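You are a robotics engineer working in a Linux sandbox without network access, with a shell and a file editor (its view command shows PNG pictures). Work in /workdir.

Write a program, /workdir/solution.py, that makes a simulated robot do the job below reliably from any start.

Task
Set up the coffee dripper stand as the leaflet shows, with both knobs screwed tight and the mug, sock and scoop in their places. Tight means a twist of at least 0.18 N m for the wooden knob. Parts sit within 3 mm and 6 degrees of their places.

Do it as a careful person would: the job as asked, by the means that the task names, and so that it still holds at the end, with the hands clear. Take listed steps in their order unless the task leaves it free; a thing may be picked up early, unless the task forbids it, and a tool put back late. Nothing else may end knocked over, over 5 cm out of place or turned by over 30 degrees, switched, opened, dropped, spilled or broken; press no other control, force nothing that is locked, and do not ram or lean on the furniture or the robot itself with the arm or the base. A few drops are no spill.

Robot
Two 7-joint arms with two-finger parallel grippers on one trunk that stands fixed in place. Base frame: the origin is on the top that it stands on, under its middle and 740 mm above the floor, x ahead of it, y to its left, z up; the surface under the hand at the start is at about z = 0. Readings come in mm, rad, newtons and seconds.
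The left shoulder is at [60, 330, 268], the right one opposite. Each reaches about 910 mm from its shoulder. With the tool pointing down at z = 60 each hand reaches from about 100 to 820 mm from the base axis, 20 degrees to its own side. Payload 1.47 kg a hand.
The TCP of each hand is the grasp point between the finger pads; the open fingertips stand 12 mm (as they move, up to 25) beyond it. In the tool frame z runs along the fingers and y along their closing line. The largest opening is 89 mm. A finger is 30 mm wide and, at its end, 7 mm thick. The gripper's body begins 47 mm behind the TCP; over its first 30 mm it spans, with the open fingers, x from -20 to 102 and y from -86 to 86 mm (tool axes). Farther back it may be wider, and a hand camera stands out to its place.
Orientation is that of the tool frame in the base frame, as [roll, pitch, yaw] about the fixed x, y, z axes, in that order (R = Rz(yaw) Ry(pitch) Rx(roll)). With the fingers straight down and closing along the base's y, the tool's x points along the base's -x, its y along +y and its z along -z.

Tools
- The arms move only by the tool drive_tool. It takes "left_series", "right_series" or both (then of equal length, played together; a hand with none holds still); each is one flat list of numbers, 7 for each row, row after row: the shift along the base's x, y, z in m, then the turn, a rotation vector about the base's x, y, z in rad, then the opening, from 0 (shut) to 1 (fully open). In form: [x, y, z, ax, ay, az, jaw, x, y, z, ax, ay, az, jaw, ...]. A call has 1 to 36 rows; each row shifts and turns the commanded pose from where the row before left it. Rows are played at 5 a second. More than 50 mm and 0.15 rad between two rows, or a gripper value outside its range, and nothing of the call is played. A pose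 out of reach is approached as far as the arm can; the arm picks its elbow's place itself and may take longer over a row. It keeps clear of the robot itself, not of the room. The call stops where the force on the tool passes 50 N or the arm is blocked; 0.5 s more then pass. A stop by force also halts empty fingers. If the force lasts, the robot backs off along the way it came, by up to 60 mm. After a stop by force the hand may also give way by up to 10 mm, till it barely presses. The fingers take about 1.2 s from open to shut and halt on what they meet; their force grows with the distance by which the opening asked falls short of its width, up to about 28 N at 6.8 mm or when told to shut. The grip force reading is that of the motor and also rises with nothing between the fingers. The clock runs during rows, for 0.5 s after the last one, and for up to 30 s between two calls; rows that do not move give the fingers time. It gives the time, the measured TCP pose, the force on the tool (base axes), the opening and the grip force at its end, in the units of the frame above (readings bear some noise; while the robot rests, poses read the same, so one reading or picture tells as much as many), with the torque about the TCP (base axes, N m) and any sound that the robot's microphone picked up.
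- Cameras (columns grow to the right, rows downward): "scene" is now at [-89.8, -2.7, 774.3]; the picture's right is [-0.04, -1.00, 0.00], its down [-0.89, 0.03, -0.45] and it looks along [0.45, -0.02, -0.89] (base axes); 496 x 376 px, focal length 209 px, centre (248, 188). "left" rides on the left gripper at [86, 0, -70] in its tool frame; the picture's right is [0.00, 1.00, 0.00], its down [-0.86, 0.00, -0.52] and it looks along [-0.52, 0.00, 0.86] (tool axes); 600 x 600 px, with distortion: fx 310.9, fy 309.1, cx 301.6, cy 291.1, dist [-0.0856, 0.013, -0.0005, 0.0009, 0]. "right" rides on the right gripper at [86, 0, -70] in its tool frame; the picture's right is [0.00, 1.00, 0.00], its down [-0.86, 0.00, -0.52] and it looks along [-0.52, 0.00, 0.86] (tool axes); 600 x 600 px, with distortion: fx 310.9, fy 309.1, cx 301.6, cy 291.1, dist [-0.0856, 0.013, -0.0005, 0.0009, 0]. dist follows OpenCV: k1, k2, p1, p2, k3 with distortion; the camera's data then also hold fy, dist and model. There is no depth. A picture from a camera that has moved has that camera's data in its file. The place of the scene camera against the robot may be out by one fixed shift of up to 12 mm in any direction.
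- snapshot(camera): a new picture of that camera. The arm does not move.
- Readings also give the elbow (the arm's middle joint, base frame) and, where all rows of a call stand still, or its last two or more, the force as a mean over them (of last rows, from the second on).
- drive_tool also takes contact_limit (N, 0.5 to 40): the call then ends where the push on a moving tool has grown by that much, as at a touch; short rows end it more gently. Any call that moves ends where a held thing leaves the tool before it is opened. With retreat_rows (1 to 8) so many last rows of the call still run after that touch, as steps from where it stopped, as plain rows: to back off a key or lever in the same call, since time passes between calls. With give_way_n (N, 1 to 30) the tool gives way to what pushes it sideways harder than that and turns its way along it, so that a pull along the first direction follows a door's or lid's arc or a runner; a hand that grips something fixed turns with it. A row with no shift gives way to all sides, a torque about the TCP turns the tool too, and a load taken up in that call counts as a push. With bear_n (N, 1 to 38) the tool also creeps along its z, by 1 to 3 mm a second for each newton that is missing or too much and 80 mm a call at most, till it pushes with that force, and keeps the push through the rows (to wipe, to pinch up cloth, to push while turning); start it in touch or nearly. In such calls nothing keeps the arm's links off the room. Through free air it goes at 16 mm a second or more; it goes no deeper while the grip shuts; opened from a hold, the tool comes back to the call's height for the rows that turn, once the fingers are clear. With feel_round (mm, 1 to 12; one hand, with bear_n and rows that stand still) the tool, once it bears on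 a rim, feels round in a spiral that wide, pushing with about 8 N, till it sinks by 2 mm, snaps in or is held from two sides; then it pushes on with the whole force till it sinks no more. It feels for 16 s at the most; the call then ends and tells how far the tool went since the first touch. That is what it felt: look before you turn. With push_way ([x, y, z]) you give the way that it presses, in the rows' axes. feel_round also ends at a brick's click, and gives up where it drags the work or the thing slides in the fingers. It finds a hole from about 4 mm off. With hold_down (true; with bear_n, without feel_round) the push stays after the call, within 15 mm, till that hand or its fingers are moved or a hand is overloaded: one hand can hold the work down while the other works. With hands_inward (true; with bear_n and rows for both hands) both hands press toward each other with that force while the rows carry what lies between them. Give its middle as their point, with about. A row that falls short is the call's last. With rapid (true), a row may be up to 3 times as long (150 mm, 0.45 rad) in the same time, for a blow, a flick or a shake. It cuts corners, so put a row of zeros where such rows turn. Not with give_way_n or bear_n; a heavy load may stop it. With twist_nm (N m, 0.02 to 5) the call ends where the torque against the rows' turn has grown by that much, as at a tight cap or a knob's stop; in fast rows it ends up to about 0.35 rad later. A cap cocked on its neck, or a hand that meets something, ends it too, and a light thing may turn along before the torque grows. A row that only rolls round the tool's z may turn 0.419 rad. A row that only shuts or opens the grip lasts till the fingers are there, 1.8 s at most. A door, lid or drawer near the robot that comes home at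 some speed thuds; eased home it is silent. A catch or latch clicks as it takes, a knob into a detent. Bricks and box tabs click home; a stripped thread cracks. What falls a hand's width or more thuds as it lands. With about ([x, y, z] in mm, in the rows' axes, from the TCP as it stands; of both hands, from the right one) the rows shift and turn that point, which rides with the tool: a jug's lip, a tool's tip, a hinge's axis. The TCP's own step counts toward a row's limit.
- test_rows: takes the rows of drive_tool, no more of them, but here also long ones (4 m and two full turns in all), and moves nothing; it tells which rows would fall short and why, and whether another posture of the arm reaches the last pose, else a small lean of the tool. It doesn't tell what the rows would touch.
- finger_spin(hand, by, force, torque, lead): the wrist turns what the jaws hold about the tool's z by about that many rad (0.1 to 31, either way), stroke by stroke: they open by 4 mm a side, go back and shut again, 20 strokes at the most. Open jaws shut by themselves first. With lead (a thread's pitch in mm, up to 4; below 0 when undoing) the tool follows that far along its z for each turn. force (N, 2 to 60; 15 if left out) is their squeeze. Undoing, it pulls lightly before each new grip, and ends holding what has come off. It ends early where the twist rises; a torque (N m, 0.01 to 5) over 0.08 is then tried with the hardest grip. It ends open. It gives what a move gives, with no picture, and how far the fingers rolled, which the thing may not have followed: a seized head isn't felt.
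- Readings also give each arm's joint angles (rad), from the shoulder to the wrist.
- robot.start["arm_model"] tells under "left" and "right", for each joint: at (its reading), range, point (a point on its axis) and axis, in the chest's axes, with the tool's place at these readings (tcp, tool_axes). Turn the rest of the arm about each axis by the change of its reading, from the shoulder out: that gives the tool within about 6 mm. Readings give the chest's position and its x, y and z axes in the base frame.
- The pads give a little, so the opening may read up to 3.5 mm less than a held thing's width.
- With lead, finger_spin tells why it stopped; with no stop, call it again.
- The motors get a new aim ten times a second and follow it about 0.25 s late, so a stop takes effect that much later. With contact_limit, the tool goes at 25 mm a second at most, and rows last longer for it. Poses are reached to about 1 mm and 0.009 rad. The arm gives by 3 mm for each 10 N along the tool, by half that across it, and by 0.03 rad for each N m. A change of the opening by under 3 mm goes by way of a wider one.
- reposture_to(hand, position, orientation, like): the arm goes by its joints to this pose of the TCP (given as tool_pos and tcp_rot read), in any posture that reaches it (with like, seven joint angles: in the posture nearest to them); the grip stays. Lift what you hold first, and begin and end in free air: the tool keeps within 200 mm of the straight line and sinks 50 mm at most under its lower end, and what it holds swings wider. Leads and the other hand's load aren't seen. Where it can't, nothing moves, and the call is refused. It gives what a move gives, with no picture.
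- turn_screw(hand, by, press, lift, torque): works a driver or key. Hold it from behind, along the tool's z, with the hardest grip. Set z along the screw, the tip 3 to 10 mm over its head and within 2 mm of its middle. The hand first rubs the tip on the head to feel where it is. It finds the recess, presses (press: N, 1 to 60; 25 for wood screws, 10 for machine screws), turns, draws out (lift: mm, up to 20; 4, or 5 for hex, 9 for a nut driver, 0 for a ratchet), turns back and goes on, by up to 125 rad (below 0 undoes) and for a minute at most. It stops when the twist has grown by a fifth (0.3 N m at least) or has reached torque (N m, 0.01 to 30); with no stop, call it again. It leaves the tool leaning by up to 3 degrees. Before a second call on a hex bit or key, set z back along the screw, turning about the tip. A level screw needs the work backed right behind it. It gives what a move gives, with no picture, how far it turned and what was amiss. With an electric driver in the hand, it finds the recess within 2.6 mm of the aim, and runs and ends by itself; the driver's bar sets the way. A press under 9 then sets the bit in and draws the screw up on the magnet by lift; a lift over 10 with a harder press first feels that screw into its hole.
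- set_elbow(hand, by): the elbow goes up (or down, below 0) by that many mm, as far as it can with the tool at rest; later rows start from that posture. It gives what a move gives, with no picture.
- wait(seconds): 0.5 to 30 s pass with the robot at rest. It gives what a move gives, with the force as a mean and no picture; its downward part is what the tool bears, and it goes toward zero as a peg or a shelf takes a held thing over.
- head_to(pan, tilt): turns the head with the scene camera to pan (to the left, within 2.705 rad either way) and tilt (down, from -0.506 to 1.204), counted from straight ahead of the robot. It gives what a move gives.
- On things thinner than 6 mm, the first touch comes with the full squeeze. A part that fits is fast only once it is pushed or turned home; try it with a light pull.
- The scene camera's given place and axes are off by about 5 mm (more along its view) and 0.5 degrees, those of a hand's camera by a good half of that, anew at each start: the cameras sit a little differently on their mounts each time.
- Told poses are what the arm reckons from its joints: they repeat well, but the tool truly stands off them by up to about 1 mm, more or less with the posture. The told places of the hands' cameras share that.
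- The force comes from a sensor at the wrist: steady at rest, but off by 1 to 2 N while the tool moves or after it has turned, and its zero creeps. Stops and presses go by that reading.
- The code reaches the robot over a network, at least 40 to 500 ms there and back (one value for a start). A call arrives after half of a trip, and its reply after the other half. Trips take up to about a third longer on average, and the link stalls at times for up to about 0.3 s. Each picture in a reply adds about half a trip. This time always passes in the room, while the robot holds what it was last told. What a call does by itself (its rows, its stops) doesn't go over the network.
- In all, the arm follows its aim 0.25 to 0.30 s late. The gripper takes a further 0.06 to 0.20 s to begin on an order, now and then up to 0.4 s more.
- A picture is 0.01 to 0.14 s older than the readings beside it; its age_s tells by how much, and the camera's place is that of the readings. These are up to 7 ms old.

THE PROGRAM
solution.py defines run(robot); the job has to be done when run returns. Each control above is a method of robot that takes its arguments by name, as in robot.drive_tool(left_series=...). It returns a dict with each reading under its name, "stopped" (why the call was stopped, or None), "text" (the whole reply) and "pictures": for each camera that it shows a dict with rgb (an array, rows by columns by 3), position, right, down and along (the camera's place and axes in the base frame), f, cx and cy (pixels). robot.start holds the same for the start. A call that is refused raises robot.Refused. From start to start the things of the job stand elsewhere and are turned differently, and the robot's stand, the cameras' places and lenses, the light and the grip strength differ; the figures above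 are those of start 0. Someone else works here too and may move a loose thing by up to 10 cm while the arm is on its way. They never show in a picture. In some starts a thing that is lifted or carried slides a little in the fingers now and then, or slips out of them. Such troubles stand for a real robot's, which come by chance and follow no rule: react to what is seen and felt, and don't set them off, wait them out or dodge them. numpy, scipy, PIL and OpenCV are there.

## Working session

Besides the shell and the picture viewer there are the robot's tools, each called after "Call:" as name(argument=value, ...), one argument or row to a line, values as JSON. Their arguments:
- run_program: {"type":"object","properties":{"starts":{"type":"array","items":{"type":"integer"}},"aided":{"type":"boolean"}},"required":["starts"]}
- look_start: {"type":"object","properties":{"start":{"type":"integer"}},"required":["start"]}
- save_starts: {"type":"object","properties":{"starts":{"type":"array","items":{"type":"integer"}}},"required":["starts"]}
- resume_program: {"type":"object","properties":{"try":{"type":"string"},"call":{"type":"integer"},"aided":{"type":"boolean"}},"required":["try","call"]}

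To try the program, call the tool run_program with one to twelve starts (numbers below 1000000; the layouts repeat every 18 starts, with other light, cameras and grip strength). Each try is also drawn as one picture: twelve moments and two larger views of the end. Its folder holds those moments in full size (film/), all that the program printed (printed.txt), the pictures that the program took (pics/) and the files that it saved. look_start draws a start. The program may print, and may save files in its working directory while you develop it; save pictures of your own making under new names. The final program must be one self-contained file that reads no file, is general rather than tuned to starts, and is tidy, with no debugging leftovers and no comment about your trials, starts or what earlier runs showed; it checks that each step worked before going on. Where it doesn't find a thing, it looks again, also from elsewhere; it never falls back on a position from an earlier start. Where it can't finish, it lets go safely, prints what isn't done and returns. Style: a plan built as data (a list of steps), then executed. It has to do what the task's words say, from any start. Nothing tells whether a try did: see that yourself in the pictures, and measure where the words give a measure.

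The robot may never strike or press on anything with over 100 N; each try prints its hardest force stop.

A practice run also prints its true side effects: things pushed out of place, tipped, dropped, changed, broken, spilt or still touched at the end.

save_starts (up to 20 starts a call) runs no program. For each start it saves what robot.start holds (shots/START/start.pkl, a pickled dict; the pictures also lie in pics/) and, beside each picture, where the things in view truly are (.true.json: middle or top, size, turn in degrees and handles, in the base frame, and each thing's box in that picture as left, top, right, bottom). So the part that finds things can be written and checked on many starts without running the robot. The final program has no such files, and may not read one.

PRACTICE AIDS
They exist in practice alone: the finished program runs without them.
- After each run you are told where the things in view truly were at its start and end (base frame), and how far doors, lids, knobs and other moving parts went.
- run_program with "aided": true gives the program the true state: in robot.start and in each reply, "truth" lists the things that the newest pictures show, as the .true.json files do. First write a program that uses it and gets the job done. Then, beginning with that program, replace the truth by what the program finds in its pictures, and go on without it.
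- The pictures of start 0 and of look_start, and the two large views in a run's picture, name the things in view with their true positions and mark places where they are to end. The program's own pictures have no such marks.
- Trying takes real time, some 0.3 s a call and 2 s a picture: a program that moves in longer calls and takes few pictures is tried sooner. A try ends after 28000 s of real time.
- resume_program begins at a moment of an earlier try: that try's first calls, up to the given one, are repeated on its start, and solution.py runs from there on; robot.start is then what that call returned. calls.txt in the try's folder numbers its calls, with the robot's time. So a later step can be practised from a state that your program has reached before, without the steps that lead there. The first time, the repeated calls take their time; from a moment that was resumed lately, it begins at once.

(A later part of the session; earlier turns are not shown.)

```bash
cd /workdir; echo 176; sed -n '/right post/,$p' runs/026_start176/trace.txt | cut -c1-170 | head -50; echo 172; sed -n '/left post/,$p' runs/026_start172/trace.txt | cut -c1-170 | head -50
```

```text
176
 124  230 == right post into its socket
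 126  235    loose post B 1 0.97/238 belief [291.2  61.   10. ] -139/90 true [292.0, 62.0, 10.0] 132/90
 126  235   leg post B ('left', True, np.float64(4.8)) cpu 0
 131  245    still post B True [0.5 0. ] belief [291.5  61.4  10. ] -139/90 true [292.0, 62.0, 10.0] 132/90
 135  249    still post B True [0.1 0. ] belief [291.6  61.4  10. ] -139/90 true [292.0, 62.0, 10.0] 132/90
 136  251    grip left 20.1 20
 138  252    EDGE left
 139  256    edged False [141.  27.]
 148  272    on stand post B 3 0.89/539 [ 8.2 41.8  1.1 89.8] belief [198.3 254.  159.5] -151/2 true [200.0, 255.0, 160.0] 119/2
 153  280     touch True [ 0.3 -0.6 15.1]
 160  290     touch True [-1.   0.9  0. ]
 163  291    on stand post B 2 0.89/469 [ 0.9  0.2  0.5 90.3] belief [203.7 256.  117.9] -151/0 true [204.0, 257.0, 118.0] 119/0
 163  291    lower True [-1.4  1.  -0.5]
 167  296    on stand post B 2 0.95/533 [ 1.8  0.1  0.4 89.9] belief [202.8 254.9 117.8] -151/0 true [204.0, 257.0, 118.0] 119/0
 167  296   checked post B True [ 0.  0.  0. 90.]
 167  296 == left post into its socket
 170  302    loose post A 1 0.99/205 belief [285.  -32.4  10. ] 66/90 true [287.0, -32.0, 10.0] 141/90
 170  302   leg post A ('left', True, np.float64(4.2)) cpu 0
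 176  312    still post A True [1.8 0.2] belief [287.1 -32.7  10. ] 66/90 true [287.0, -32.0, 10.0] 141/90
 179  316    still post A True [0.2 0. ] belief [286.9 -32.8  10. ] 67/90 true [287.0, -32.0, 10.0] 141/90
 180  317    grip left 20.1 20
 182  320   TROUBLE the post A slipped out of the fingers
 182  320 == left post into its socket
 185  324    loose post A 1 0.11/243 belief [283.9  66.5  10. ] 0/90 true [264.0, 85.0, 10.0] 122/90
 185  324    FIND AGAIN post A
 185  324    loose post A 1 0.99/244 belief [263.7  85.   10. ] 36/90 true [264.0, 85.0, 10.0] 122/90
 187  327    loose post A 1 0.90/176 belief [264.3  85.3  10. ] -151/90 true [264.0, 85.0, 10.0] 122/90
 187  327   leg post A None cpu 1
 187  327   TROUBLE no way was found to carry the post A
 187  327 == left post into its socket
 189  331    loose post A 1 1.00/246 belief [263.9  84.6  10. ] -152/90 true [264.0, 85.0, 10.0] 122/90
 189  331   leg post A None cpu 1
 189  331   TROUBLE no way was found to carry the post A
 189  331 == left post into its socket
 191  334    loose post A 1 0.99/245 belief [263.9  84.7  10. ] -153/90 true [264.0, 85.0, 10.0] 122/90
 191  334   leg post A None cpu 1
 191  334   TROUBLE no way was found to carry the post A
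 191  334 == left post into its socket
 193  336    loose post A 1 0.99/246 belief [263.9  84.7  10. ] -155/90 true [264.0, 85.0, 10.0] 122/90
 193  336   leg post A None cpu 1
 193  336   TROUBLE no way was found to carry the post A
 193  336 == left post into its socket
 195  339    loose post A 1 0.99/246 belief [263.9  84.7  10. ] -156/90 true [264.0, 85.0, 10.0] 122/90
 195  339   leg post A None cpu 1
 195  339   TROUBLE no way was found to carry the post A
 195  339 == left post into its socket
 197  343    loose post A 1 0.99/246 belief [263.9  84.7  10. ] -157/90 true [264.0, 85.0, 10.0] 122/90
 197  343   leg post A None cpu 1
 197  343   TROUBLE no way was found to carry the post A
 197  343 == left post into its socket
172
  99  215 == left post into its socket
 101  221    loose post A 1 0.98/247 belief [ 212.6 -142.8   10. ] -47/90 true [212.0, -143.0, 10.0] 44/90
 101  221   leg post A ('left', True, np.float64(4.3)) cpu 0
 107  234    still post A True [1.1 0.1] belief [ 212.8 -141.9   10. ] -47/90 true [212.0, -143.0, 10.0] 44/90
 110  238    still post A True [0.2 0. ] belief [ 212.7 -142.1   10. ] -47/90 true [212.0, -143.0, 10.0] 44/90
 111  240    grip left 20.1 20
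 114  247   TROUBLE the post A slipped out of the fingers
 114  247 == left post into its socket
 116  251    loose post A 1 0.17/186 belief [265.  -74.2  10. ] 0/90 true [249.0, -97.0, 27.0] 143/101
 116  251    FIND AGAIN post A
 116  251    loose post A 1 0.67/177 belief [244.7 -92.2  10. ] 60/90 true [249.0, -97.0, 27.0] 143/101
 118  256    loose post A 1 0.58/164 belief [238.9 -85.9  10. ] 60/90 true [249.0, -97.0, 27.0] 143/101
 118  256   leg post A ('left', True, np.float64(5.1)) cpu 0
 122  264    still post A False [0. 0.] belief [238.9 -85.9  10. ] 60/90 true [249.0, -97.0, 27.0] 143/101
 122  264   TROUBLE the post A is not where it was
 122  264 == left post into its socket
 124  267    loose post A 1 0.69/168 belief [246.4 -93.2  10. ] 60/90 true [249.0, -97.0, 27.0] 143/101
 124  267   leg post A ('left', True, np.float64(5.1)) cpu 0
 126  270    still post A True [7.8 2.1] belief [249.  -96.1  10. ] 58/90 true [249.0, -97.0, 27.0] 143/101
 129  274    still post A False [7.3 1.8] belief [245.5 -94.6  10. ] 59/90 true [249.0, -97.0, 27.0] 143/101
 130  276   TROUBLE the post A is not where it was
 130  276 == left post into its socket
 132  279    loose post A 1 0.64/144 belief [244.7 -92.4  10. ] 60/90 true [249.0, -97.0, 27.0] 143/101
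 132  279   leg post A ('left', True, np.float64(5.1)) cpu 0
 134  282    still post A False [0. 0.] belief [244.7 -92.4  10. ] 60/90 true [249.0, -97.0, 27.0] 143/101
 134  282   TROUBLE the post A is not where it was
 134  282 == left post into its socket
 136  285    loose post A 1 0.63/171 belief [247.7 -89.6  10. ] 60/90 true [249.0, -97.0, 27.0] 143/101
 136  285   leg post A ('left', True, np.float64(5.1)) cpu 0
 138  287    still post A True [0. 0.] belief [247.7 -89.6  10. ] 60/90 true [249.0, -97.0, 27.0] 143/101
 142  292    still post A False [0. 0.] belief [247.7 -89.6  10. ] 60/90 true [249.0, -97.0, 27.0] 143/101
 143  295   TROUBLE the post A is not where it was
 143  295 == left post into its socket
 145  298    loose post A 1 0.74/166 belief [246.5 -93.3  10. ] 60/90 true [249.0, -97.0, 27.0] 143/101
 145  298   leg post A ('left', True, np.float64(5.1)) cpu 0
 147  300    still post A True [6.8 1.6] belief [249.8 -95.2  10. ] 58/90 true [249.0, -97.0, 27.0] 143/101
 151  305    still post A False [6.8 1.5] belief [245.9 -94.5  10. ] 60/90 true [249.0, -97.0, 27.0] 143/101
 152  308   TROUBLE the post A is not where it was
 152  308 == left post into its socket
 154  310    loose post A 1 0.64/172 belief [247.9 -89.3  10. ] 59/90 true [249.0, -97.0, 27.0] 143/101
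 154  310   leg post A ('left', True, np.float64(5.1)) cpu 0
 156  313    still post A False [0. 0.] belief [247.9 -89.3  10. ] 59/90 true [249.0, -97.0, 27.0] 143/101
 156  313   TROUBLE the post A is not where it was
 156  313 == left post into its socket
 158  316    loose post A 1 0.74/165 belief [246.6 -93.3  10. ] 59/90 true [249.0, -97.0, 27.0] 143/101
 158  316   leg post A ('left', True, np.float64(5.1)) cpu 0
 160  318    still post A True [7.  1.7] belief [249.1 -96.1  10. ] 58/90 true [249.0, -97.0, 27.0] 143/101
 163  322    still post A False [7.3 1.7] belief [245.6 -94.1  10. ] 59/90 true [249.0, -97.0, 27.0] 143/101
 164  325   TROUBLE the post A is not where it was
 164  325 == left post into its socket
```

```bash
cd /workdir; echo 174; sed -n '/right post/,$p' runs/026_start174/trace.txt | cut -c1-170 | grep -v touch | head -70
```

```text
174
 113  213 == right post into its socket
 115  216    loose post B 1 0.94/238 belief [185.1 -64.8  10. ] -2/90 true [186.0, -66.0, 10.0] 89/90
 115  216   leg post B ('left', True, np.float64(4.3)) cpu 0
 120  224    still post B True [6.5 0.1] belief [184.4 -71.1  10. ] -2/90 true [186.0, -66.0, 10.0] 89/90
 124  228    still post B True [0. 0.] belief [184.4 -71.1  10. ] -2/90 true [186.0, -66.0, 10.0] 89/90
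 125  230    grip left 19.9 20
 136  251    on stand post B 3 0.33/472 [ 1.4 44.6  0.2 90.2] belief [207.9 215.1 162.7] 147/0 true [208.0, 215.0, 226.0] 57/0
 136  251    on stand post B 3 0.33/472 [ 1.4 44.6  0.2 90.2] belief [207.9 215.1 162.7] 147/0 true [208.0, 215.0, 226.0] 57/0
 136  251    on stand post B 3 0.33/472 [ 1.4 44.6  0.2 90.2] belief [207.9 215.1 162.7] 147/0 true [208.0, 215.0, 226.0] 57/0
 136  251   TROUBLE the post B cannot be made out in the hand
 136  251 == right post into its socket
 144  279    loose post B 1 0.63/231 belief [297.  -85.6  10.3] 171/90 true [255.0, -45.0, 10.0] 45/90
 144  279   leg post B ('left', True, np.float64(4.1)) cpu 0
 148  286    still post B True [2.3 0. ] belief [294.7 -85.6  10.3] 171/90 true [255.0, -45.0, 10.0] 45/90
 151  289    still post B False [10.9  0.2] belief [287.1 -77.8  10.3] 171/90 true [255.0, -45.0, 10.0] 45/90
 152  291   TROUBLE the post B is not where it was
 152  291 == right post into its socket
 154  294    loose post B 1 0.73/234 belief [273.3 -65.1  10.3] 171/90 true [255.0, -45.0, 10.0] 45/90
 154  294   leg post B ('left', True, np.float64(4.3)) cpu 0
 157  300    still post B True [6.6 0.1] belief [270.5 -59.1  10.3] 171/90 true [255.0, -45.0, 10.0] 45/90
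 161  305    still post B True [0.2 0. ] belief [270.4 -59.   10.3] 171/90 true [255.0, -45.0, 10.0] 45/90
 162  307    grip left 19.9 20
 175  328    on stand post B 3 0.79/517 [  4.2  43.    0.3 -90.2] belief [204.1 219.8 161. ] -33/0 true [207.0, 217.0, 143.0] -123/180
 175  328    on stand post B 3 0.85/531 [  4.5  32.5   0.3 -90.1] belief [204.1 219.8 150.5] -33/0 true [207.0, 217.0, 143.0] -123/180
 175  328   TROUBLE the post B has shifted in the fingers
 175  328 == right post into its socket
 175  328   leg post B ('left', True, np.float64(3.1)) cpu 0
 181  340    on stand post B 3 0.76/551 [  1.2  44.5   0.3 -90. ] belief [206.1 215.1 162.5] -33/0 true [208.0, 213.0, 155.0] -123/180
 181  340    on stand post B 3 0.85/545 [  1.   43.5   0.2 -90.1] belief [204.9 215.5 161.5] -33/0 true [208.0, 213.0, 155.0] -123/180
 303  526    lower False [ 1.6  0.5 15.3]
 304  527   TROUBLE the post B did not go in
 304  527 == right post into its socket
 304  527   leg post B ('left', True, np.float64(3.7)) cpu 0
 311  541    on stand post B 3 0.84/618 [ 4.1 47.   0.3 -0.5] belief [206.8 218.8 165. ] 57/0 true [207.0, 218.0, 157.0] -33/180
 311  541    on stand post B 3 0.85/616 [ 4.1 47.3  0.3 -0.4] belief [206.7 219.1 165.3] 57/0 true [207.0, 218.0, 157.0] -33/180
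 444  738    lower False [ 1.5 -0.4 14.6]
 445  740   TROUBLE the post B did not go in
 445  740 == right post into its socket
 445  740   leg post B ('left', True, np.float64(6.3)) cpu 0
 454  755    on stand post B 3 0.76/573 [  2.   45.1   0.9 -89.8] belief [203.8 216.4 163. ] -33/1 true [206.0, 215.0, 155.0] -123/179
 454  755    on stand post B 3 0.83/569 [  1.8  44.3   0.9 -89.9] belief [202.6 216.8 162.2] -33/1 true [206.0, 215.0, 155.0] -123/179
 567  928    lower False [ 1.5  0.8 15.1]
 568  929   TROUBLE the post B did not go in
 568  929 == right post into its socket
 568  929   leg post B ('left', True, np.float64(6.8)) cpu 0
 575  942    on stand post B 3 0.85/614 [ 5.2 46.7  0.5 -0.3] belief [206.6 219.7 164.6] 57/0 true [207.0, 219.0, 156.0] -33/180
 685 1105    lower False [ 1.7 -0.1 15.4]
 686 1106   TROUBLE the post B did not go in
 686 1106 == right post into its socket
 686 1106   leg post B ('left', True, np.float64(9.2)) cpu 0
 695 1121    on stand post B 3 0.77/571 [  2.4  44.1   0.6 -89.7] belief [203.4 216.5 162.1] -33/1 true [205.0, 215.0, 155.0] -123/179
 695 1121    on stand post B 3 0.80/572 [  2.1  43.5   0.4 -89.9] belief [202.4 217.2 161.4] -33/1 true [205.0, 215.0, 155.0] -123/179
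 823 1314    lower False [ 1.6  0.6 14.6]
 824 1315   TROUBLE the post B did not go in
 824 1315 == right post into its socket
 824 1315   leg post B ('left', True, np.float64(9.5)) cpu 1
 831 1327    on stand post B 3 0.84/607 [ 5.2 46.5  0.3 -0.2] belief [207.  220.  164.4] 57/0 true [207.0, 219.0, 156.0] -33/180
 831 1327    on stand post B 3 0.83/609 [ 5.3 46.6  0.3 -0.1] belief [207.  220.  164.5] 57/0 true [207.0, 219.0, 156.0] -33/180
 940 1489    lower False [ 1.9 -0.3 15.1]
 941 1490   TROUBLE the post B did not go in
 941 1490 == right post into its socket
 941 1490   leg post B ('left', True, np.float64(12.2)) cpu 1
 950 1505    on stand post B 3 0.77/568 [  1.2  44.1   1.3 -89.4] belief [204.  216.7 162. ] -33/2 true [206.0, 215.0, 155.0] -123/178
 950 1505    on stand post B 3 0.84/558 [  1.2  43.7   1.3 -89.4] belief [202.7 216.7 161.5] -33/1 true [206.0, 215.0, 155.0] -123/178
1073 1690    lower False [ 1.7  0.1 15.9]
1074 1691   TROUBLE the post B did not go in
1074 1691 == right post into its socket
1074 1691   leg post B ('left', True, np.float64(12.5)) cpu 1
1081 1704    on stand post B 3 0.85/604 [ 5.  46.8  0.4 -0.3] belief [205.9 220.  164.6] 57/0 true [206.0, 219.0, 156.0] -33/179
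1202 1880    lower False [ 1.4 -0.4 15.5]
```

```bash
cd /workdir; cat src/64_fit.py src/66_eyes.py
```

```text
# ------------------------------------------------------------------------------------------- measuring by the edges

def spread(sideways, upward, tilt, yaw):
    """How far a pose may be off, in mm and degrees, as six standard deviations in base axes (if held: tool axes)."""
    return np.array([sideways, sideways, upward, *np.radians((tilt, tilt, yaw))])


LYING_FLAT, LYING_LOOSELY = spread(20, 0.05, 0.03, 20), spread(20, 3, 6, 20)
SEATED, STANDING_FAST, FLAT_AND_FAST = spread(2, 2, 2, 6), spread(1.5, 0.4, 0.4, 2), spread(1.5, 0.03, 0.02, 2)
PLAY_IN_SEAT = {MUG: spread(2, 0.1, 0.05, 6), SCOOP: spread(0.15, 2, 2, 6)}
HARDLY_TURNED = np.array([1, 1, 1, 0.02, 0.02, 0.02])
HELD = np.array([3, 1.2, 3, *np.radians((1.2, 3, 1.5))])
DEPTH_UNSEEN = np.array([1, 1, 0.02, 1, 1, 1])
MOUNT_SPREAD, VIEW_SPREAD = spread(2, 2, 0.25, 0.25), spread(0.6, 0.6, 0.12, 0.12)
WIDE_SEARCH, NARROW_SEARCH = (14, 10, 7, 4, 3, 2.5), (5, 3.5, 2.5, 2.5)


@dataclass
class Support:
    """The share of a thing's visible outline that lies on an edge, and the number of points that were tried."""
    share: float
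    count: int

    @property
    def merit(self):
        return self.count * (self.share - 0.45)

    @property
    def confirms(self):
        return self.share >= 0.5 and self.count >= 15

    @property
    def denies(self):
        return self.share < 0.35 and self.count >= 30


def sight_blocked(world, view, thing, points):
    """Which points near a thing's outline are hidden by something else, or lie against something of its colour."""
    rays = points - view.eye
    distance, blocked = norm(rays, axis=1), np.zeros(len(points), bool)
    for other in world.located():
        pose = view.pose_of(other)
        near = norm(np.cross(apply(pose, other.shape.centre) - view.eye, rays), axis=1) < other.shape.radius * distance
        if other is not thing and near.any():
            hit = other.shape.first_hit(apply(inverse(pose), view.eye), rays[near] @ pose[:3, :3])
            alike = other.shape.colours[0] == thing.shape.colours[0]
            blocked[near] |= hit < (np.inf if alike else 1 - 4 / distance[near])
    column, row = np.clip(view.project(points).round().astype(int), 0, view.size - 1).T
    behind = np.flatnonzero(view.hidden[row, column] & ~blocked)
    for pose, solid in view.robot if len(behind) else ():
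        enter, leave = solid.crossing(apply(inverse(pose), view.eye), rays[behind] @ pose[:3, :3])
        blocked[behind] |= (enter < leave) & (leave > 0) & (enter < 1.01)
    return blocked


def outline(world, view, thing):
    """Points on the edges of a thing that a view shows, in the thing's frame, with their outward steps and colours."""
    shape, pose = thing.shape, view.pose_of(thing)
    eye = apply(inverse(pose), view.eye)
    shown = np.flatnonzero((shape.edge_faces @ np.r_[eye, 1]).prod(1) < 0)
    starts, ends = np.swapaxes(shape.edge_ends[shown], 0, 1)
    middles = (starts + ends) / 2 - eye
    counts = norm(np.cross(ends - starts, middles), axis=1) / (middles ** 2).sum(1) * view.focal[0] / 2.5
    marks = np.arange(0.5, counts.sum(), max(1.0, counts.sum() / 500))
    which = np.searchsorted(np.cumsum(counts), marks)
    edge, along = shown[which], (ends - starts)[which]
    points = starts[which] + along * ((np.cumsum(counts)[which] - marks) / counts[which])[:, None]
    outward = unit(np.cross(along, points - eye))
    outward *= (np.sign((outward * shape.edge_away[edge]).sum(1)) * norm(points - eye, axis=1) / view.focal[0])[:, None]
    hit = shape.first_hit(eye, points + outward - eye)
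    keep = np.where(shape.edge_is_rim[edge], hit > 1 - 1.5 / norm(points - eye, axis=1), np.isinf(hit))
    keep &= view.frames(view.project(apply(pose, points)), 6)
    for hole in shape.holes:
        keep &= shape.edge_is_rim[edge] | ~hole.contains(points)
    for side in (2.5, -2.5):
        keep[keep] = ~sight_blocked(world, view, thing, apply(pose, (points + side * outward)[keep]))
    return points[keep], outward[keep], shape.edge_colours[edge][keep]


def edge_offsets(view, pixels, normals, colours, reach):
    """How far outward along each normal the picture shows the edge of that colour, and how clearly (0 to 1)."""
    offsets = np.arange(-reach - 4, reach + 4.1, 0.5)
    lines = pixels[:, None] + offsets[:, None] * normals[:, None]
    sideways = normals[:, None, ::-1] * (1, -1)
    rgb = sum(view.sample(view.rgb, lines + k * sideways) for k in (-1, 0, 1)) / 3
    like = np.zeros(lines.shape[:2])
    for colour in set(colours):
        like[colours == colour] = view.sample(view.like(colour), lines[colours == colour])
    slope = ndimage.gaussian_filter1d(rgb, 1.5, axis=1, order=1)
    slope = norm(slope - 0.6 * slope.mean(2, keepdims=True), axis=2)
    contrast = slope / (ndimage.uniform_filter1d(rgb.mean(2), 7, axis=1) + 20)
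    like = ndimage.uniform_filter1d(like, 4, axis=1)
    middle, before, after = slope[:, 8:-8], slope[:, 7:-9], slope[:, 9:-7]
    clarity = (contrast / (contrast + 0.025))[:, 8:-8] * (0.25 + 0.75 * like[:, 4:-12]) * (1 - 0.4 * like[:, 13:-3])
    clarity *= (middle >= before) & (middle > after)
    best = np.arange(len(pixels)), (clarity * (1 - 0.35 * (offsets[8:-8] / reach) ** 2)).argmax(1)
    bend = np.minimum(before[best] + after[best] - 2 * middle[best], -1e-6)
    return offsets[8:-8][best[1]] + 0.25 * np.clip((before[best] - after[best]) / bend, -1, 1), clarity[best]


def edge_equations(world, view, thing, reach):
    """Misses in pixels, their clarity, and how they change with a twist of the thing and with one of the camera."""
    local, outward, colours = outline(world, view, thing)
    if len(local) < 5:
        return None
    pose = view.pose_of(thing)
    points = apply(pose, local)
    pixels = view.project(points)
    jacobian = np.stack([view.project(points + 0.1 * axis) - pixels for axis in (X, Y, Z)], 2) * 10
    outward = outward @ pose[:3, :3].T
    along = np.einsum("nij,nj->ni", jacobian, np.cross(outward, points - view.eye))
    normals = unit(along[:, ::-1] * (1, -1))
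    normals *= np.sign(np.einsum("ni,nij,nj->n", normals, jacobian, outward))[:, None]
    misses, clarity = edge_offsets(view, pixels, normals, colours, reach)
    gain = np.einsum("ni,nij->nj", normals, jacobian)
    by_thing = np.c_[gain @ pose[:3, :3], np.cross(local - thing.pivot, gain @ pose[:3, :3])]
    by_camera = -np.c_[gain @ view.pose[:3, :3], np.cross(points - view.eye, gain) @ view.pose[:3, :3]]
    return misses, clarity, by_thing, by_camera


def fit(world, views, spreads, reaches=WIDE_SEARCH, calibrate=False):
    """Moves things, and a little the cameras, until their outlines lie on the edges in the views.

    spreads maps each thing, the base first, to how far its pose may be off. Gives each thing's support.
    """
    cameras = sorted({view.camera for view in views}) if calibrate else []
    slots = {key: np.arange(6) + 6 * index for index, key in enumerate([*spreads, *views, *cameras])}
    state, prior = np.zeros(6 * len(slots)), np.zeros((6 * len(slots),) * 2)
    first_poses = {thing: thing.pose @ shift(*thing.pivot) for thing in spreads}
    for thing, deviations in spreads.items():
        whiten = np.kron(np.eye(2), (thing.in_tool if thing.holder else thing.pose)[:3, :3]) / deviations[:, None]
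        roll_unseen = np.diag([0, 0, 0, 0, 0, 1e8 * (thing.shape.spins or thing.shape is POST)])
        prior[np.ix_(slots[thing], slots[thing])] = whiten.T @ whiten + roll_unseen
    for view in views:
        state[slots[view]], prior[slots[view], slots[view]] = view.own, VIEW_SPREAD ** -2
        if calibrate:
            state[slots[view.camera]], prior[slots[view.camera], slots[view.camera]] = view.mount, MOUNT_SPREAD ** -2
    for reach in reaches:
        rows, misses, clarity, owners = [np.zeros((0, len(state)))], [], [], []
        for view, thing in itertools.product(views, spreads):
            found = edge_equations(world, view, thing, reach)
            if found:
                rows.append(np.zeros((len(found[0]), len(state))))
                rows[-1][:, slots[thing]], rows[-1][:, slots[view]] = found[2:]
                if calibrate:
                    rows[-1][:, slots[view.camera]] = found[3]
                misses, clarity, owners = misses + list(found[0]), clarity + list(found[1]), owners + [thing] * len(found[0])
        rows, misses, clarity, step = np.concatenate(rows), np.array(misses), np.array(clarity), np.zeros(len(state))
        for scale in np.geomspace(reach / 2, max(reach / 6, 0.5), 4):
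            weights = np.clip(3 * clarity - 0.3, 0, 1) / (1 + ((misses - rows @ step) / scale) ** 2) ** 1.5 / max(scale, 0.8) ** 2
            step = np.linalg.solve(rows.T * weights @ rows + prior, rows.T @ (weights * misses) - prior @ state)
        state = state + step
        for thing, pose in first_poses.items():
            world.put(thing, pose @ from_twist(state[slots[thing]]) @ shift(*-thing.pivot))
        for view in views:
            view.own = state[slots[view]]
            if calibrate:
                view.mount[:] = state[slots[view.camera]]
            view.update()
    on_edge = (np.abs(misses - rows @ step) < 1.2) & (clarity > 0.15)
    return {thing: Support(on_edge[own].sum() / max(own.sum(), 1), own.sum())
            for thing in spreads for own in [np.array([owner is thing for owner in owners], bool)]}


def best_fit(world, views, thing, spreads, poses, searches=(WIDE_SEARCH,)):
    """Fits a thing from each of some poses, with its landmarks; keeps the best outcome if the edges bear it out."""
    def state():
        return [(part, part.pose) for part in spreads], [(view, view.own) for view in views]

    def restore(parts, twists):
        for part, pose in parts:
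            world.put(part, pose)
        for view, view.own in twists:
            view.update()

    first, outcomes = state(), []
    for pose, reaches in itertools.product(poses, searches):
        world.put(thing, pose)
        outcomes.append((fit(world, views, spreads, reaches)[thing], state()))
        restore(*first)
    support, best = max(outcomes, key=lambda outcome: (outcome[0].confirms, outcome[0].merit + 3 * (outcome is outcomes[0])))
    if support.confirms:
        restore(*best)
    return support


# ---------------------------------------------------------------------------------------------------------- looking

HEAD_PANS, HEAD_TILT = (-1.1, -2.2, 1.1, 2.2, 0.0), 1.2
TALLEST_THING, TALLEST_LOOSE_THING = 275.0, 115.0
ALONG_THE_WALL = [(x, 150, 130) for x in (300, 0, -300)]
SURVEY_TARGETS = [(x, y, 0) for y in (-150, 170) for x in (-360, 0, 360)]
FROM_HIGH_ABOVE = [(elevation, distance) for distance in (450, 380, 520) for elevation in (80, 65, 50)]
FROM_ABOVE = [(elevation, distance) for distance in (240, 300, 380) for elevation in (75, 60, 45)]
FROM_THE_SIDE = [(elevation, distance) for distance in (220, 280, 350) for elevation in (25, 38, 12, 52)]
FROM_AFAR = [(elevation, distance) for distance in (380, 450, 320) for elevation in (30, 42, 20)]
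PIVOTS = [turn(1, angle) for angle in (6, -6, 12, -12)]
SLIDES = [shift(x, 0, z) @ turn(1, angle) for x in (0, 14, -14) for z in (0, 12) for angle in (0, 12, -12)][1:]


def viewing_pose(target, azimuth, elevation, distance, roll):
    """The tool pose from which the hand's camera sees a target a little above the fingers."""
    facing = shift(*target) @ turn(2, azimuth) @ turn(1, 90 - elevation) @ shift(z=distance) @ turn(0, 180)
    return facing @ turn(2, roll) @ turn(0, -15) @ inverse(CAMERA_IN_TOOL)


def hidden_share(world, hand, eye, points, sought):
    """The share of some points that the robot or other things hide from an eye, or that lie against their own colour."""
    rays, balls = points - eye, world.arm_balls(OTHER[hand])
    along = np.clip((balls[:, :3] - eye) @ rays.T / (rays ** 2).sum(1), 0, 1)
    hidden = (norm(eye + along[..., None] * rays - balls[:, None, :3], axis=2) < balls[:, 3:] + 2).any(0)
    for solid in TRUNK + COLUMNS:
        enter, leave = solid.crossing(eye, rays)
        hidden |= (enter < leave) & (leave > 0) & (enter < 1)
    for thing in world.located():
        near = norm(np.cross(thing.centre - eye, unit(rays)), axis=1).min() < thing.shape.radius
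        if near and thing not in sought:
            alike = all(thing.shape.colours[0] == other.shape.colours[0] for other in sought) and len(sought)
            hit = thing.shape.first_hit(apply(inverse(thing.pose), eye), rays @ thing.pose[:3, :3])
            hidden |= hit < (np.inf if alike else 0.99)
    return hidden.mean()


def viewpoints(world, hand, points, stances, sought=(), earlier=()):
    """A few (cost, hand, posture) from which a hand sees some points.

    stances lists (elevation, distance) in order of preference. The line of sight should differ from the earlier ones.
    """
    target, mover = points.mean(0), Mover(world, hand, world.opening[hand], slack=TRAVEL_SLACK + 4)
    poses, costs = [], []
    for (rank, (elevation, distance)), azimuth in itertools.product(enumerate(stances), range(0, 360, 20)):
        sight = direction(azimuth, elevation)
        rolled = np.array([viewing_pose(target, azimuth, elevation, distance, roll) for roll in range(0, 360, 45)])
        reach = norm(rolled[:, :3, 3] - 240 * rolled[:, :3, 2] - SHOULDER[hand], axis=1)
        rolled = rolled[(reach > 270) & (reach < 680)]
        rolled = rolled[mover.hand_room(rolled) >= 0] if len(rolled) else rolled
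        if len(rolled):
            shared = [sight * unit(view.eye - target) for view in earlier]
            sameness = max([abs(x + y) + abs(z) for x, y, z in shared], default=0)
            cost = 0.12 * rank + 8 * max(sameness - 0.55, 0)
            cost += 6 * hidden_share(world, hand, target + distance * sight, points, sought)
            poses += list(rolled)
            costs += [cost] * len(rolled)
    effort = [np.dot(gap(world.tool[hand], pose), (1 / 900, 1 / 200)) + 0.5 * max(pose[2, 2] + 0.3, 0)
              + 0.4 * max(unit(SHOULDER[hand] - pose[:3, 3]) @ pose[:3, 2], 0) for pose in poses]
    found = []
    for index in np.argsort(np.add(costs, effort))[:150]:
        joints, strain = mover.ranked_postures(poses[index])
        if len(joints):
            found.append((costs[index] + 0.6 * strain[0], hand, joints[0]))
        if len(found) >= 12:
            break
    return found


def landmarks_of(thing):
    return apply(thing.pose, thing.shape.dots[:24])


def looseness(thing):
    return LYING_LOOSELY if thing.shape in (SOCK, SCOOP) or 3 < tilt_of(thing.pose) < 87 else LYING_FLAT


class Eyes:
    """Takes pictures and keeps the world's record of the things up to date."""

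    def __init__(self, body):
        self.body, self.world = body, body.world
        self.mounts = {camera: np.zeros(6) for camera in ("scene", *HANDS)}

    def picture(self, camera):
        reply = self.body.call("snapshot", camera=camera)
        return View(camera, reply["pictures"][camera], self.world, self.mounts[camera])

    def look(self, points, stances, sought=(), earlier=(), hands=HANDS):
        """Takes a picture of some points with whichever free hand gets the better view."""
        return self.picture(self.body.travel([option for hand in hands if not self.world.load_of(hand)
                                              for option in viewpoints(self.world, hand, points, stances, sought, earlier)]))

    def look_round(self, points, stances, sought, count, earlier=()):
        """Adds to some earlier pictures as many of `count` more, from different sides, as the arms can take."""
        views = list(earlier)
        with suppress(Blocked):
            for _ in range(count):
                views.append(self.look(points, stances, sought, views))
        return views

    def find_room(self):
        """Finds the table and the leaflet; gives the pictures that the hands took for that."""
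        views = []
        for pan in HEAD_PANS:
            self.body.call("head_to", pan=pan, tilt=HEAD_TILT)
            views.append(self.picture("scene"))
        self.world.table = find_table(views)
        for hand, tool in dict(self.world.tool).items():
            self.body.glide(hand, raised(tool, max(TALLEST_THING + 50 - tool[2, 3], 0)))
            views.append(self.picture(hand))
        with self.world.keeping_above(TALLEST_THING):
            self.find_leaflet(views)
        return views[len(HEAD_PANS):]

    def find_leaflet(self, views):
        """Looks along the wall until the leaflet has been seen well."""
        world, leaflet, guess = self.world, self.world["leaflet"], None
        for target in apply(world.table, ALONG_THE_WALL * 2):
            with suppress(Blocked):
                views.append(self.look(target + ring(150, 0, count=8), FROM_HIGH_ABOVE, earlier=views[-1:]))
            evidence = SheetEvidence(world, views, leaflet)
            score, guess = next(iter(evidence.best_poses(LEAFLET.starts)), (0, None))
            if score > 15000 and evidence.judge(guess)[0] > 0.35:
                break
        leaflet.pose = guess if score > 0 else None

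    def search(self, thing, views, rests, first=0):
        """Looks for a thing in the views from `first` on, and checks it in all of them; tells whether it was found."""
        evidence = Evidence(self.world, views, thing)
        found = evidence.best_poses(rests, first)
        poses = [pose for score, pose in found if score > 0.6 * found[0][0] and evidence.judge(pose)[0] > 0.25]
        if poses:
            self.world.put(thing, poses[0])
            if not self.measure_loose(thing, views, poses).confirms:
                self.world.forget(thing)
        return thing.pose is not None

    def measure_loose(self, thing, views, poses):
        """Fits a thing that lies by itself, from each of some poses and from their lookalikes."""
        poses = [pose @ change for pose in poses for change in [np.eye(4), *thing.shape.lookalikes]]
        return best_fit(self.world, views, thing, {thing: looseness(thing)}, poses)

    def frame_spreads(self):
        return {part: FLAT_AND_FAST if part.shape is BASE else STANDING_FAST for part in self.world.frame()}

    def measure_on_stand(self, thing, views, guesses=()):
        """Fits a thing that is held over the stand or sits on it, with the stand's frame; it may be at some guesses."""
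        own = {thing: HELD if thing.holder else PLAY_IN_SEAT.get(thing.shape, SEATED)}
        if thing.holder and all(view.camera == thing.holder or len(outline(self.world, view, thing)[0]) < 10 for view in views):
            own[thing] = HELD * DEPTH_UNSEEN
        if guesses:
            best_fit(self.world, views, thing, own, [thing.pose, *guesses])
        return best_fit(self.world, views, thing, {**self.frame_spreads(), **own}, [thing.pose], (NARROW_SEARCH, WIDE_SEARCH))

    def survey(self, views, things, fallen=False):
        """Looks over the table, front first, until some things are found or every part of it was seen twice."""
        world, targets, searched = self.world, apply(self.world.table, SURVEY_TARGETS), 0
        with world.keeping_above(TALLEST_LOOSE_THING * (len(things) > 1)):
            for count, target in enumerate([*targets, *targets]):
                with suppress(Blocked):
                    views.append(self.look(target + ring(150, 0, count=8), FROM_HIGH_ABOVE,
                                           earlier=views[-len(targets):][:1] if count >= len(targets) else ()))
                if count >= 2:
                    if all([self.search(thing, views, thing.shape.lies if fallen else thing.shape.starts, searched)
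                            for thing in things if thing.pose is None]):
                        return
                    searched = len(views)

    def calibrate(self):
        """Learns how the hands' cameras sit on their mounts, from views of the base; tells whether that worked."""
        base, views = self.world["base"], []
        if base.pose is None:
            self.find_anywhere(base)
        for hand, stances in itertools.product(HANDS, (FROM_ABOVE, FROM_ABOVE[::-1], FROM_ABOVE)):
            with suppress(Blocked):
                views.append(self.look(landmarks_of(base), stances, [base], views[-2:], [hand]))
        if not self.measure_loose(base, views, [base.pose]).confirms:
            self.find_again(base, views[-1:])
            raise Trouble("the base was not where it had been seen")
        seen = [thing for thing in self.world.located()
                if norm(thing.centre - base.centre) < 300 and thing.shape is not LEAFLET]
        return fit(self.world, views, {thing: looseness(thing) for thing in seen}, calibrate=True)[base].confirms

    def find_again(self, thing, views=()):
        """Looks for a thing that is not where it was: in the views at hand, round its last place, then everywhere."""
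        around, views = np.r_[thing.centre[:2], 0] + ring(130, 0, count=8), list(views)
        self.world.last_seen.update(self.world.poses())
        self.world.forget(thing)
        if views and self.search(thing, views, thing.shape.lies):
            return
        for _ in range(2):
            with suppress(Blocked):
                views.append(self.look(around, FROM_HIGH_ABOVE, earlier=views))
                if self.search(thing, views, thing.shape.lies, len(views) - 1):
                    return
        self.find_anywhere(thing)

    def find_anywhere(self, thing):
        self.survey([], [thing], fallen=True)
        if thing.pose is None:
            raise Lost(f"the {thing.name} is nowhere to be seen")

    def gone_near(self, thing, views):
        """The loose things near a thing that the views show to be no longer where they were."""
        return [other for other in self.world.located() if other is not thing and other.seat is None and not other.holder
                and other.shape is not LEAFLET and norm(other.centre - thing.centre) < 220 and self.is_gone(other, views)]

    def is_still_at(self, thing, pose, hand, tolerance):
        """Measures a thing's place anew with a hand's camera; says no if it has moved by more than so many mm."""
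        views = [self.picture(hand)]
        if thing.seat is not None:
            self.measure_frame(views)
        elif best_fit(self.world, views, thing, {thing: looseness(thing) * HARDLY_TURNED}, [pose]).denies:
            return False
        return gap(thing.pose, pose)[0] < tolerance

    def confirm(self, thing, views):
        """Measures a loose thing in fresh views; finds it and its neighbours again, and says no, if they were moved."""
        gone = self.gone_near(thing, views)
        there = self.measure_loose(thing, views, [thing.pose]).confirms
        if not there:
            self.find_again(thing, views)
        for other in gone:
            with suppress(Lost):
                self.find_again(other, views)
        return there and not gone

    def is_gone(self, thing, views):
        share, seen = Evidence(self.world, views, thing).judge(thing.pose)
        return seen > 0.6 and share < -0.1

    def inspect(self, thing):
        """Takes a close look at a loose thing, wherever it is by now."""
        if thing.pose is None:
            self.find_anywhere(thing)
        views = []
        for _ in range(3):
            views = [self.look(landmarks_of(thing), FROM_ABOVE, [thing], views)]
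            if self.confirm(thing, views):
                return True
        raise Trouble(f"the {thing.name} cannot be made out")

    def measure_frame(self, views):
        """Fits the base and what stands on it; if it is not there any more, it is found again."""
        base = self.world["base"]
        support = best_fit(self.world, views, base, self.frame_spreads(), [base.pose])
        if support.denies and support.count > 120:
            self.find_again(base, views)
            raise Trouble("the base has moved")

    def sees_load(self, thing):
        """Measures a held thing against the stand from where the cameras are; says no if either is not there."""
        views = [self.picture(hand) for hand in HANDS]
        return not self.measure_on_stand(thing, views).denies and not self.is_gone(self.world["base"], views)

    def measure_load(self, thing, point):
        """Measures a held thing against the stand near the point where they are to meet; tells whether that worked."""
        world, hand = self.world, thing.holder
        nearest = sorted(apply(thing.pose, thing.shape.dots[:60]), key=lambda dot: norm(dot - point))
        points = np.r_[point + ring(14, 2, count=6), nearest[:12:2]]
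        views = self.look_round(points, FROM_THE_SIDE, [thing], 2, [self.picture(hand)])
        self.measure_frame(views)
        support = self.measure_on_stand(thing, views)
        for good_enough, slides in ((0.6, SLIDES), (0.85 * (thing.shape is not KNOB), PIVOTS)):
            if support.share < good_enough:
                support = self.measure_on_stand(thing, views, [world.tool[hand] @ slide @ thing.in_tool for slide in slides])
        return not support.denies
```

```bash
cd /workdir; cat src/62_search.py; cat dev/replay.py dev/r_resume.py dev/r_case.py
```

```text
# -------------------------------------------------------------------------------------------------- finding things

def find_table(views, cell=PLANK / 16):
    """Pose of the table's top, from the edges and plank seams that the views show; the robot has the wall behind it."""
    ticks = np.arange(-140, 141) * cell
    plane = np.stack(np.broadcast_arrays(ticks[None, :], ticks[:, None], 0.0), -1)
    total, count = np.zeros(plane.shape[:2] + (5,), np.float32), np.zeros(plane.shape[:2] + (1,), np.float32)
    for view in views:
        pixels = view.project(plane)
        known = cv2.erode(view.sample((~view.hidden).astype(np.float32), pixels), np.ones((5, 5))) > 0.99
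        smooth = cv2.medianBlur(view.tones, 5)
        tones = view.sample(smooth, pixels)[..., [WARMTH, BRIGHTNESS]] * np.float32((3, 1))
        seams = np.clip((view.tones - smooth)[..., BRIGHTNESS], 0, 0.08) * view.like("grey")
        seams = view.sample(cv2.dilate(seams, np.ones((3, 3))), pixels)
        total += np.dstack([*np.gradient(cv2.GaussianBlur(tones, (0, 0), 0.8), axis=(1, 0)), seams]) * known[..., None]
        count += known[..., None]
    slopes, seams = np.split(total / np.maximum(count, 1), [4], axis=2)
    slopes, seams = slopes / (norm(slopes, axis=2, keepdims=True) + 0.05), seams[..., 0] / 0.08
    half_x, half_y = np.round(TABLE_HALF / cell).astype(int)
    best = (-np.inf, None)
    for yaw in range(180):
        frame, spin = turn(2, yaw), cv2.getRotationMatrix2D((140, 140), yaw, 1.0)
        turned, lines = (cv2.warpAffine(image, spin, seams.shape) for image in (slopes, seams))
        along, across = (np.hypot(*(turned[..., c] * frame[0, k] + turned[..., c + 2] * frame[1, k] for c in (0, 1)))
                         for k in (0, 1))
        lines = lines - (np.roll(lines, 3, 0) + np.roll(lines, -3, 0)) / 2
        sides, lines = (cv2.blur(image, (2 * half_x + 1, 1)) * half_x for image in (across - along, lines))
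        ends = cv2.blur(along - across, (1, 2 * half_y + 1)) * half_y
        score = sum(np.roll(sides, k * half_y, 0) + np.roll(ends, k * half_x, 1) for k in (1, -1))
        score += sum(np.roll(lines, 16 * k, 0) for k in range(-2, 3))
        for foot in apply(inverse(frame), list(SHOULDER.values())):
            score[:, np.abs(ticks - foot[0]) > TABLE_HALF[0] - 30] = -np.inf
            score[np.abs(ticks - foot[1]) > TABLE_HALF[1] - 30] = -np.inf
        row, column = np.unravel_index(score.argmax(), score.shape)
        if score[row, column] > best[0]:
            best = (score[row, column], frame @ shift(ticks[column], ticks[row]))
    return best[1] @ turn(2, 180 * (best[1][0, 1] > 0))


def covered(view, things):
    """Mask of the pixels that the robot or these things take up."""
    mask = np.zeros(view.size[::-1], np.uint8)
    for thing in things:
        for solid in thing.shape.solids:
            view.fill(mask, apply(view.pose_of(thing), solid.corners))
    grow = 2 * int(view.focal[0] / 110) + 1
    return (cv2.dilate(mask, np.ones((grow, grow), np.uint8)) > 0) | view.hidden


class Evidence:
    """How well the colours in some views bear out a shape at given poses; other things' pixels count for nothing."""

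    def __init__(self, world, views, thing):
        self.world, self.views, self.shape = world, views, thing.shape
        self.palette = sorted(set(self.shape.colours))
        self.dot_layer = np.array([self.palette.index(colour) for colour in self.shape.dot_colours])
        self.maps, self.free = [], []
        for view in views:
            others = [other for other in world.located() if other is not thing and not (
                thing.shape is SOCK and other.shape is BEAKER)]
            free = ~covered(view, others)
            against = 0.35 + 0.65 * view.like("grey")
            layers = [(view.like(colour) - (1 - view.like(colour)) * against) * free for colour in self.palette]
            self.maps.append(np.pad(np.array(layers, np.float32), ((0, 0), (1, 1), (1, 1))))
            self.free.append(np.pad(free, 1))

    def weigh(self, poses, index, count=None):
        """For each pose, in one view: the pixels for it less those against it, the pixels seen, and all of its pixels."""
        view, shape, dots = self.views[index], self.shape, slice(count)
        rotations = np.swapaxes(poses[:, :3, :3], 1, 2)
        points = shape.dots[dots] @ rotations + poses[:, None, :3, 3]
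        facing = np.einsum("pnj,pnj->pn", shape.normals[dots] @ rotations, view.eye - points)
        weight = np.maximum(facing, 0) * view.focal[0] ** 2 / np.maximum(view.depth(points), 100) ** 3
        weight *= shape.dot_area * len(shape.dots) / points.shape[1]
        column, row = np.moveaxis(np.clip(view.project(points) + 1.5, 0, view.size + 1).astype(int), 2, 0)
        return ((weight * self.maps[index][self.dot_layer[dots], row, column]).sum(1),
                (weight * self.free[index][row, column]).sum(1), weight.sum(1))

    def score(self, poses):
        return sum(self.weigh(poses, index, 400)[0] for index in range(len(self.views)))

    def judge(self, pose):
        """The share of the visible surface that has the right colour (-1 to 1), and the share that is best seen."""
        support, seen, whole = np.array([self.weigh(pose[None], index) for index in range(len(self.views))])[..., 0].T
        return support.sum() / max(seen.sum(), 1.0), (seen / np.maximum(whole, 1.0)).max()

    def seeds(self, index, rest, spacing):
        """Places on the table near which a view shows the shape's colours."""
        view = self.views[index]
        shown = cv2.morphologyEx(np.uint8(self.maps[index].max(0)[1:-1, 1:-1] > 0.3), cv2.MORPH_OPEN, np.ones((3, 3)))
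        rows, columns = np.nonzero(shown[::2, ::2])
        if not len(rows):
            return np.zeros((0, 2))
        points = view.on_plane(np.c_[columns, rows] * 2.0, apply(rest, self.shape.centre)[2])
        cells = np.unique(np.round(points[self.world.inside_table(points) > -10, :2] / spacing), axis=0)
        reach = int(min(0.4 * self.shape.radius, 32) / spacing)
        around = np.array(list(itertools.product(range(-reach, reach + 1), repeat=2)))
        places = np.unique((cells[:, None] + around).reshape(-1, 2), axis=0) * spacing
        return places[self.world.inside_table(np.c_[places, np.zeros(len(places))]) > 0.3 * self.shape.radius - 20]

    def best_poses(self, rests, first=0):
        """For each way of lying, the pose on the table that fits best, with its score; tries the views from `first` on."""
        random, found = np.random.default_rng(2), []
        spacing = float(np.clip(self.shape.radius / 10, 5, 20))
        for rest in rests:
            centred = shift(*-apply(rest, self.shape.centre)[:2]) @ rest
            round_ = self.shape.spins and abs(rest[2, 2]) > 0.99
            yaws = [0.0] if round_ else np.radians(np.arange(0, 360, 15 if self.shape.radius < 80 else 10))
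            tries = []
            for index in range(first, len(self.views)):
                places = np.array([(x, y, yaw) for x, y in self.seeds(index, rest, spacing) for yaw in yaws])
                if len(places):
                    scores = np.concatenate([self.weigh(laid(part, centred), index, 70)[0]
                                             for part in np.array_split(places, len(places) // 3000 + 1)])
                    tries += distinct(places[np.argsort(-scores)[:600]], self.shape.radius)
            if not tries:
                continue
            tries = np.array(tries)
            for size in (1.0, 0.7, 0.5, 0.3, 0.2, 0.1):
                moves = random.normal(0, 1, (len(tries), 30, 3)) * size * (spacing, spacing, 0.2 * (not round_))
                moves[:, 0] = 0
                moved = tries[:, None] + moves
                scores = self.score(laid(moved.reshape(-1, 3), centred)).reshape(len(tries), -1)
                order = np.argsort(-scores.max(1))[:max(3, len(tries) * 2 // 3)]
                tries = moved[order, scores[order].argmax(1)]
            found.append((scores.max(), laid(tries[:1], centred)[0]))
        return sorted(found, key=lambda entry: -entry[0])


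class SheetEvidence(Evidence):
    """The leaflet is large, flat and often close to a camera, so its pixels are counted along their rays.

    It stands with its back to the wall; all pixels count against a pose in which it does not.
    """

    def weigh(self, poses, index, count=None):
        view, sheets = self.views[index], poses @ SHEET
        pixels = evenly_spread(6 * (count or 600))[:, :2] * (view.size - 1)
        column, row = (pixels + 1.5).astype(int).T
        eye = np.einsum("pj,pjk->pk", view.eye - sheets[:, :3, 3], sheets[:, :3, :3])[:, None]
        rays = view.rays(pixels) @ sheets[:, :3, :3]
        t = -eye[..., 1:2] / np.where(np.abs(rays[..., 1:2]) < 1e-6, 1e-6, rays[..., 1:2])
        weight = ((np.abs(eye + t * rays)[..., ::2] < SHEET_HALF) & (t > 0)).all(-1) * view.size.prod() / len(pixels)
        seen, backed = weight @ self.free[index][row, column], poses[:, :3, 1] @ self.world.table[:3, 1] > 0.75
        return np.where(backed, weight @ self.maps[index][0, row, column], -seen), seen, weight.sum(1)


def laid(places, rest):
    """Poses from rows of (x, y, yaw)."""
    poses = np.tile(np.eye(4), (len(places), 1, 1))
    poses[:, :3, :3], poses[:, :2, 3] = axis_rotation(2, places[:, 2]), places[:, :2]
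    return poses @ rest


def distinct(places, radius, count=6):
    """The first few of the rows (x, y, yaw) that are not near one another."""
    kept = []
    while len(places) and len(kept) < count:
        kept.append(places[0])
        turned = np.abs(np.angle(np.exp(1j * (places[:, 2] - places[0, 2]))))
        places = places[(norm(places[:, :2] - places[0, :2], axis=1) > 0.4 * radius) | (turned > 0.7)]
    return kept
from data import *
def case(run,call,n=3):
    """world and the last n views up to a call"""
    L=[l for l in load(run) if l['call']<=call][-n:]
    M={k:v.copy() for k,v in L[-1]['mounts'].items()}
    V=logged_views(L,range(len(L)),M); w=logged_world(L[-1])
    e=Eyes.__new__(Eyes); e.world=w; e.mounts=M
    return w,e,V,L
def truth(L,name):
    return next((t for l in L[::-1] for t in l['truth'] or [] if name in t['name']),None)
def resumed(robot, folder, call, steps):
    B = pickle.load(open(f'/workdir/runs/{folder}/belief.pkl', 'rb')); b = B[call]
    robot.start = {**b['state'], **robot.start}
    k = Worker(robot); w = k.world; w.table = b['table']; CALLS[0] = call
    for t in w.things:
        t.pose, t.holder, t.in_tool, t.seat = b['things'][t.name]
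        t.width = t.holder and w.opening[t.holder]
    k.eyes.mounts.update(b['mounts']); k.body.jaw = dict(b['jaw'])
    k.done = {s for s in PLAN if w[s.part].seat is not None and s.part not in steps}; k.tight = {w[s.part] for s in k.done if s.twist}
    try:
        for s in PLAN:
            if s.part in steps: k.carry_out(s)
    except Exception: traceback.print_exc()
    verdict(); save_log()
def run(robot): resumed(robot, '024_start158', 179, ['top'])
```

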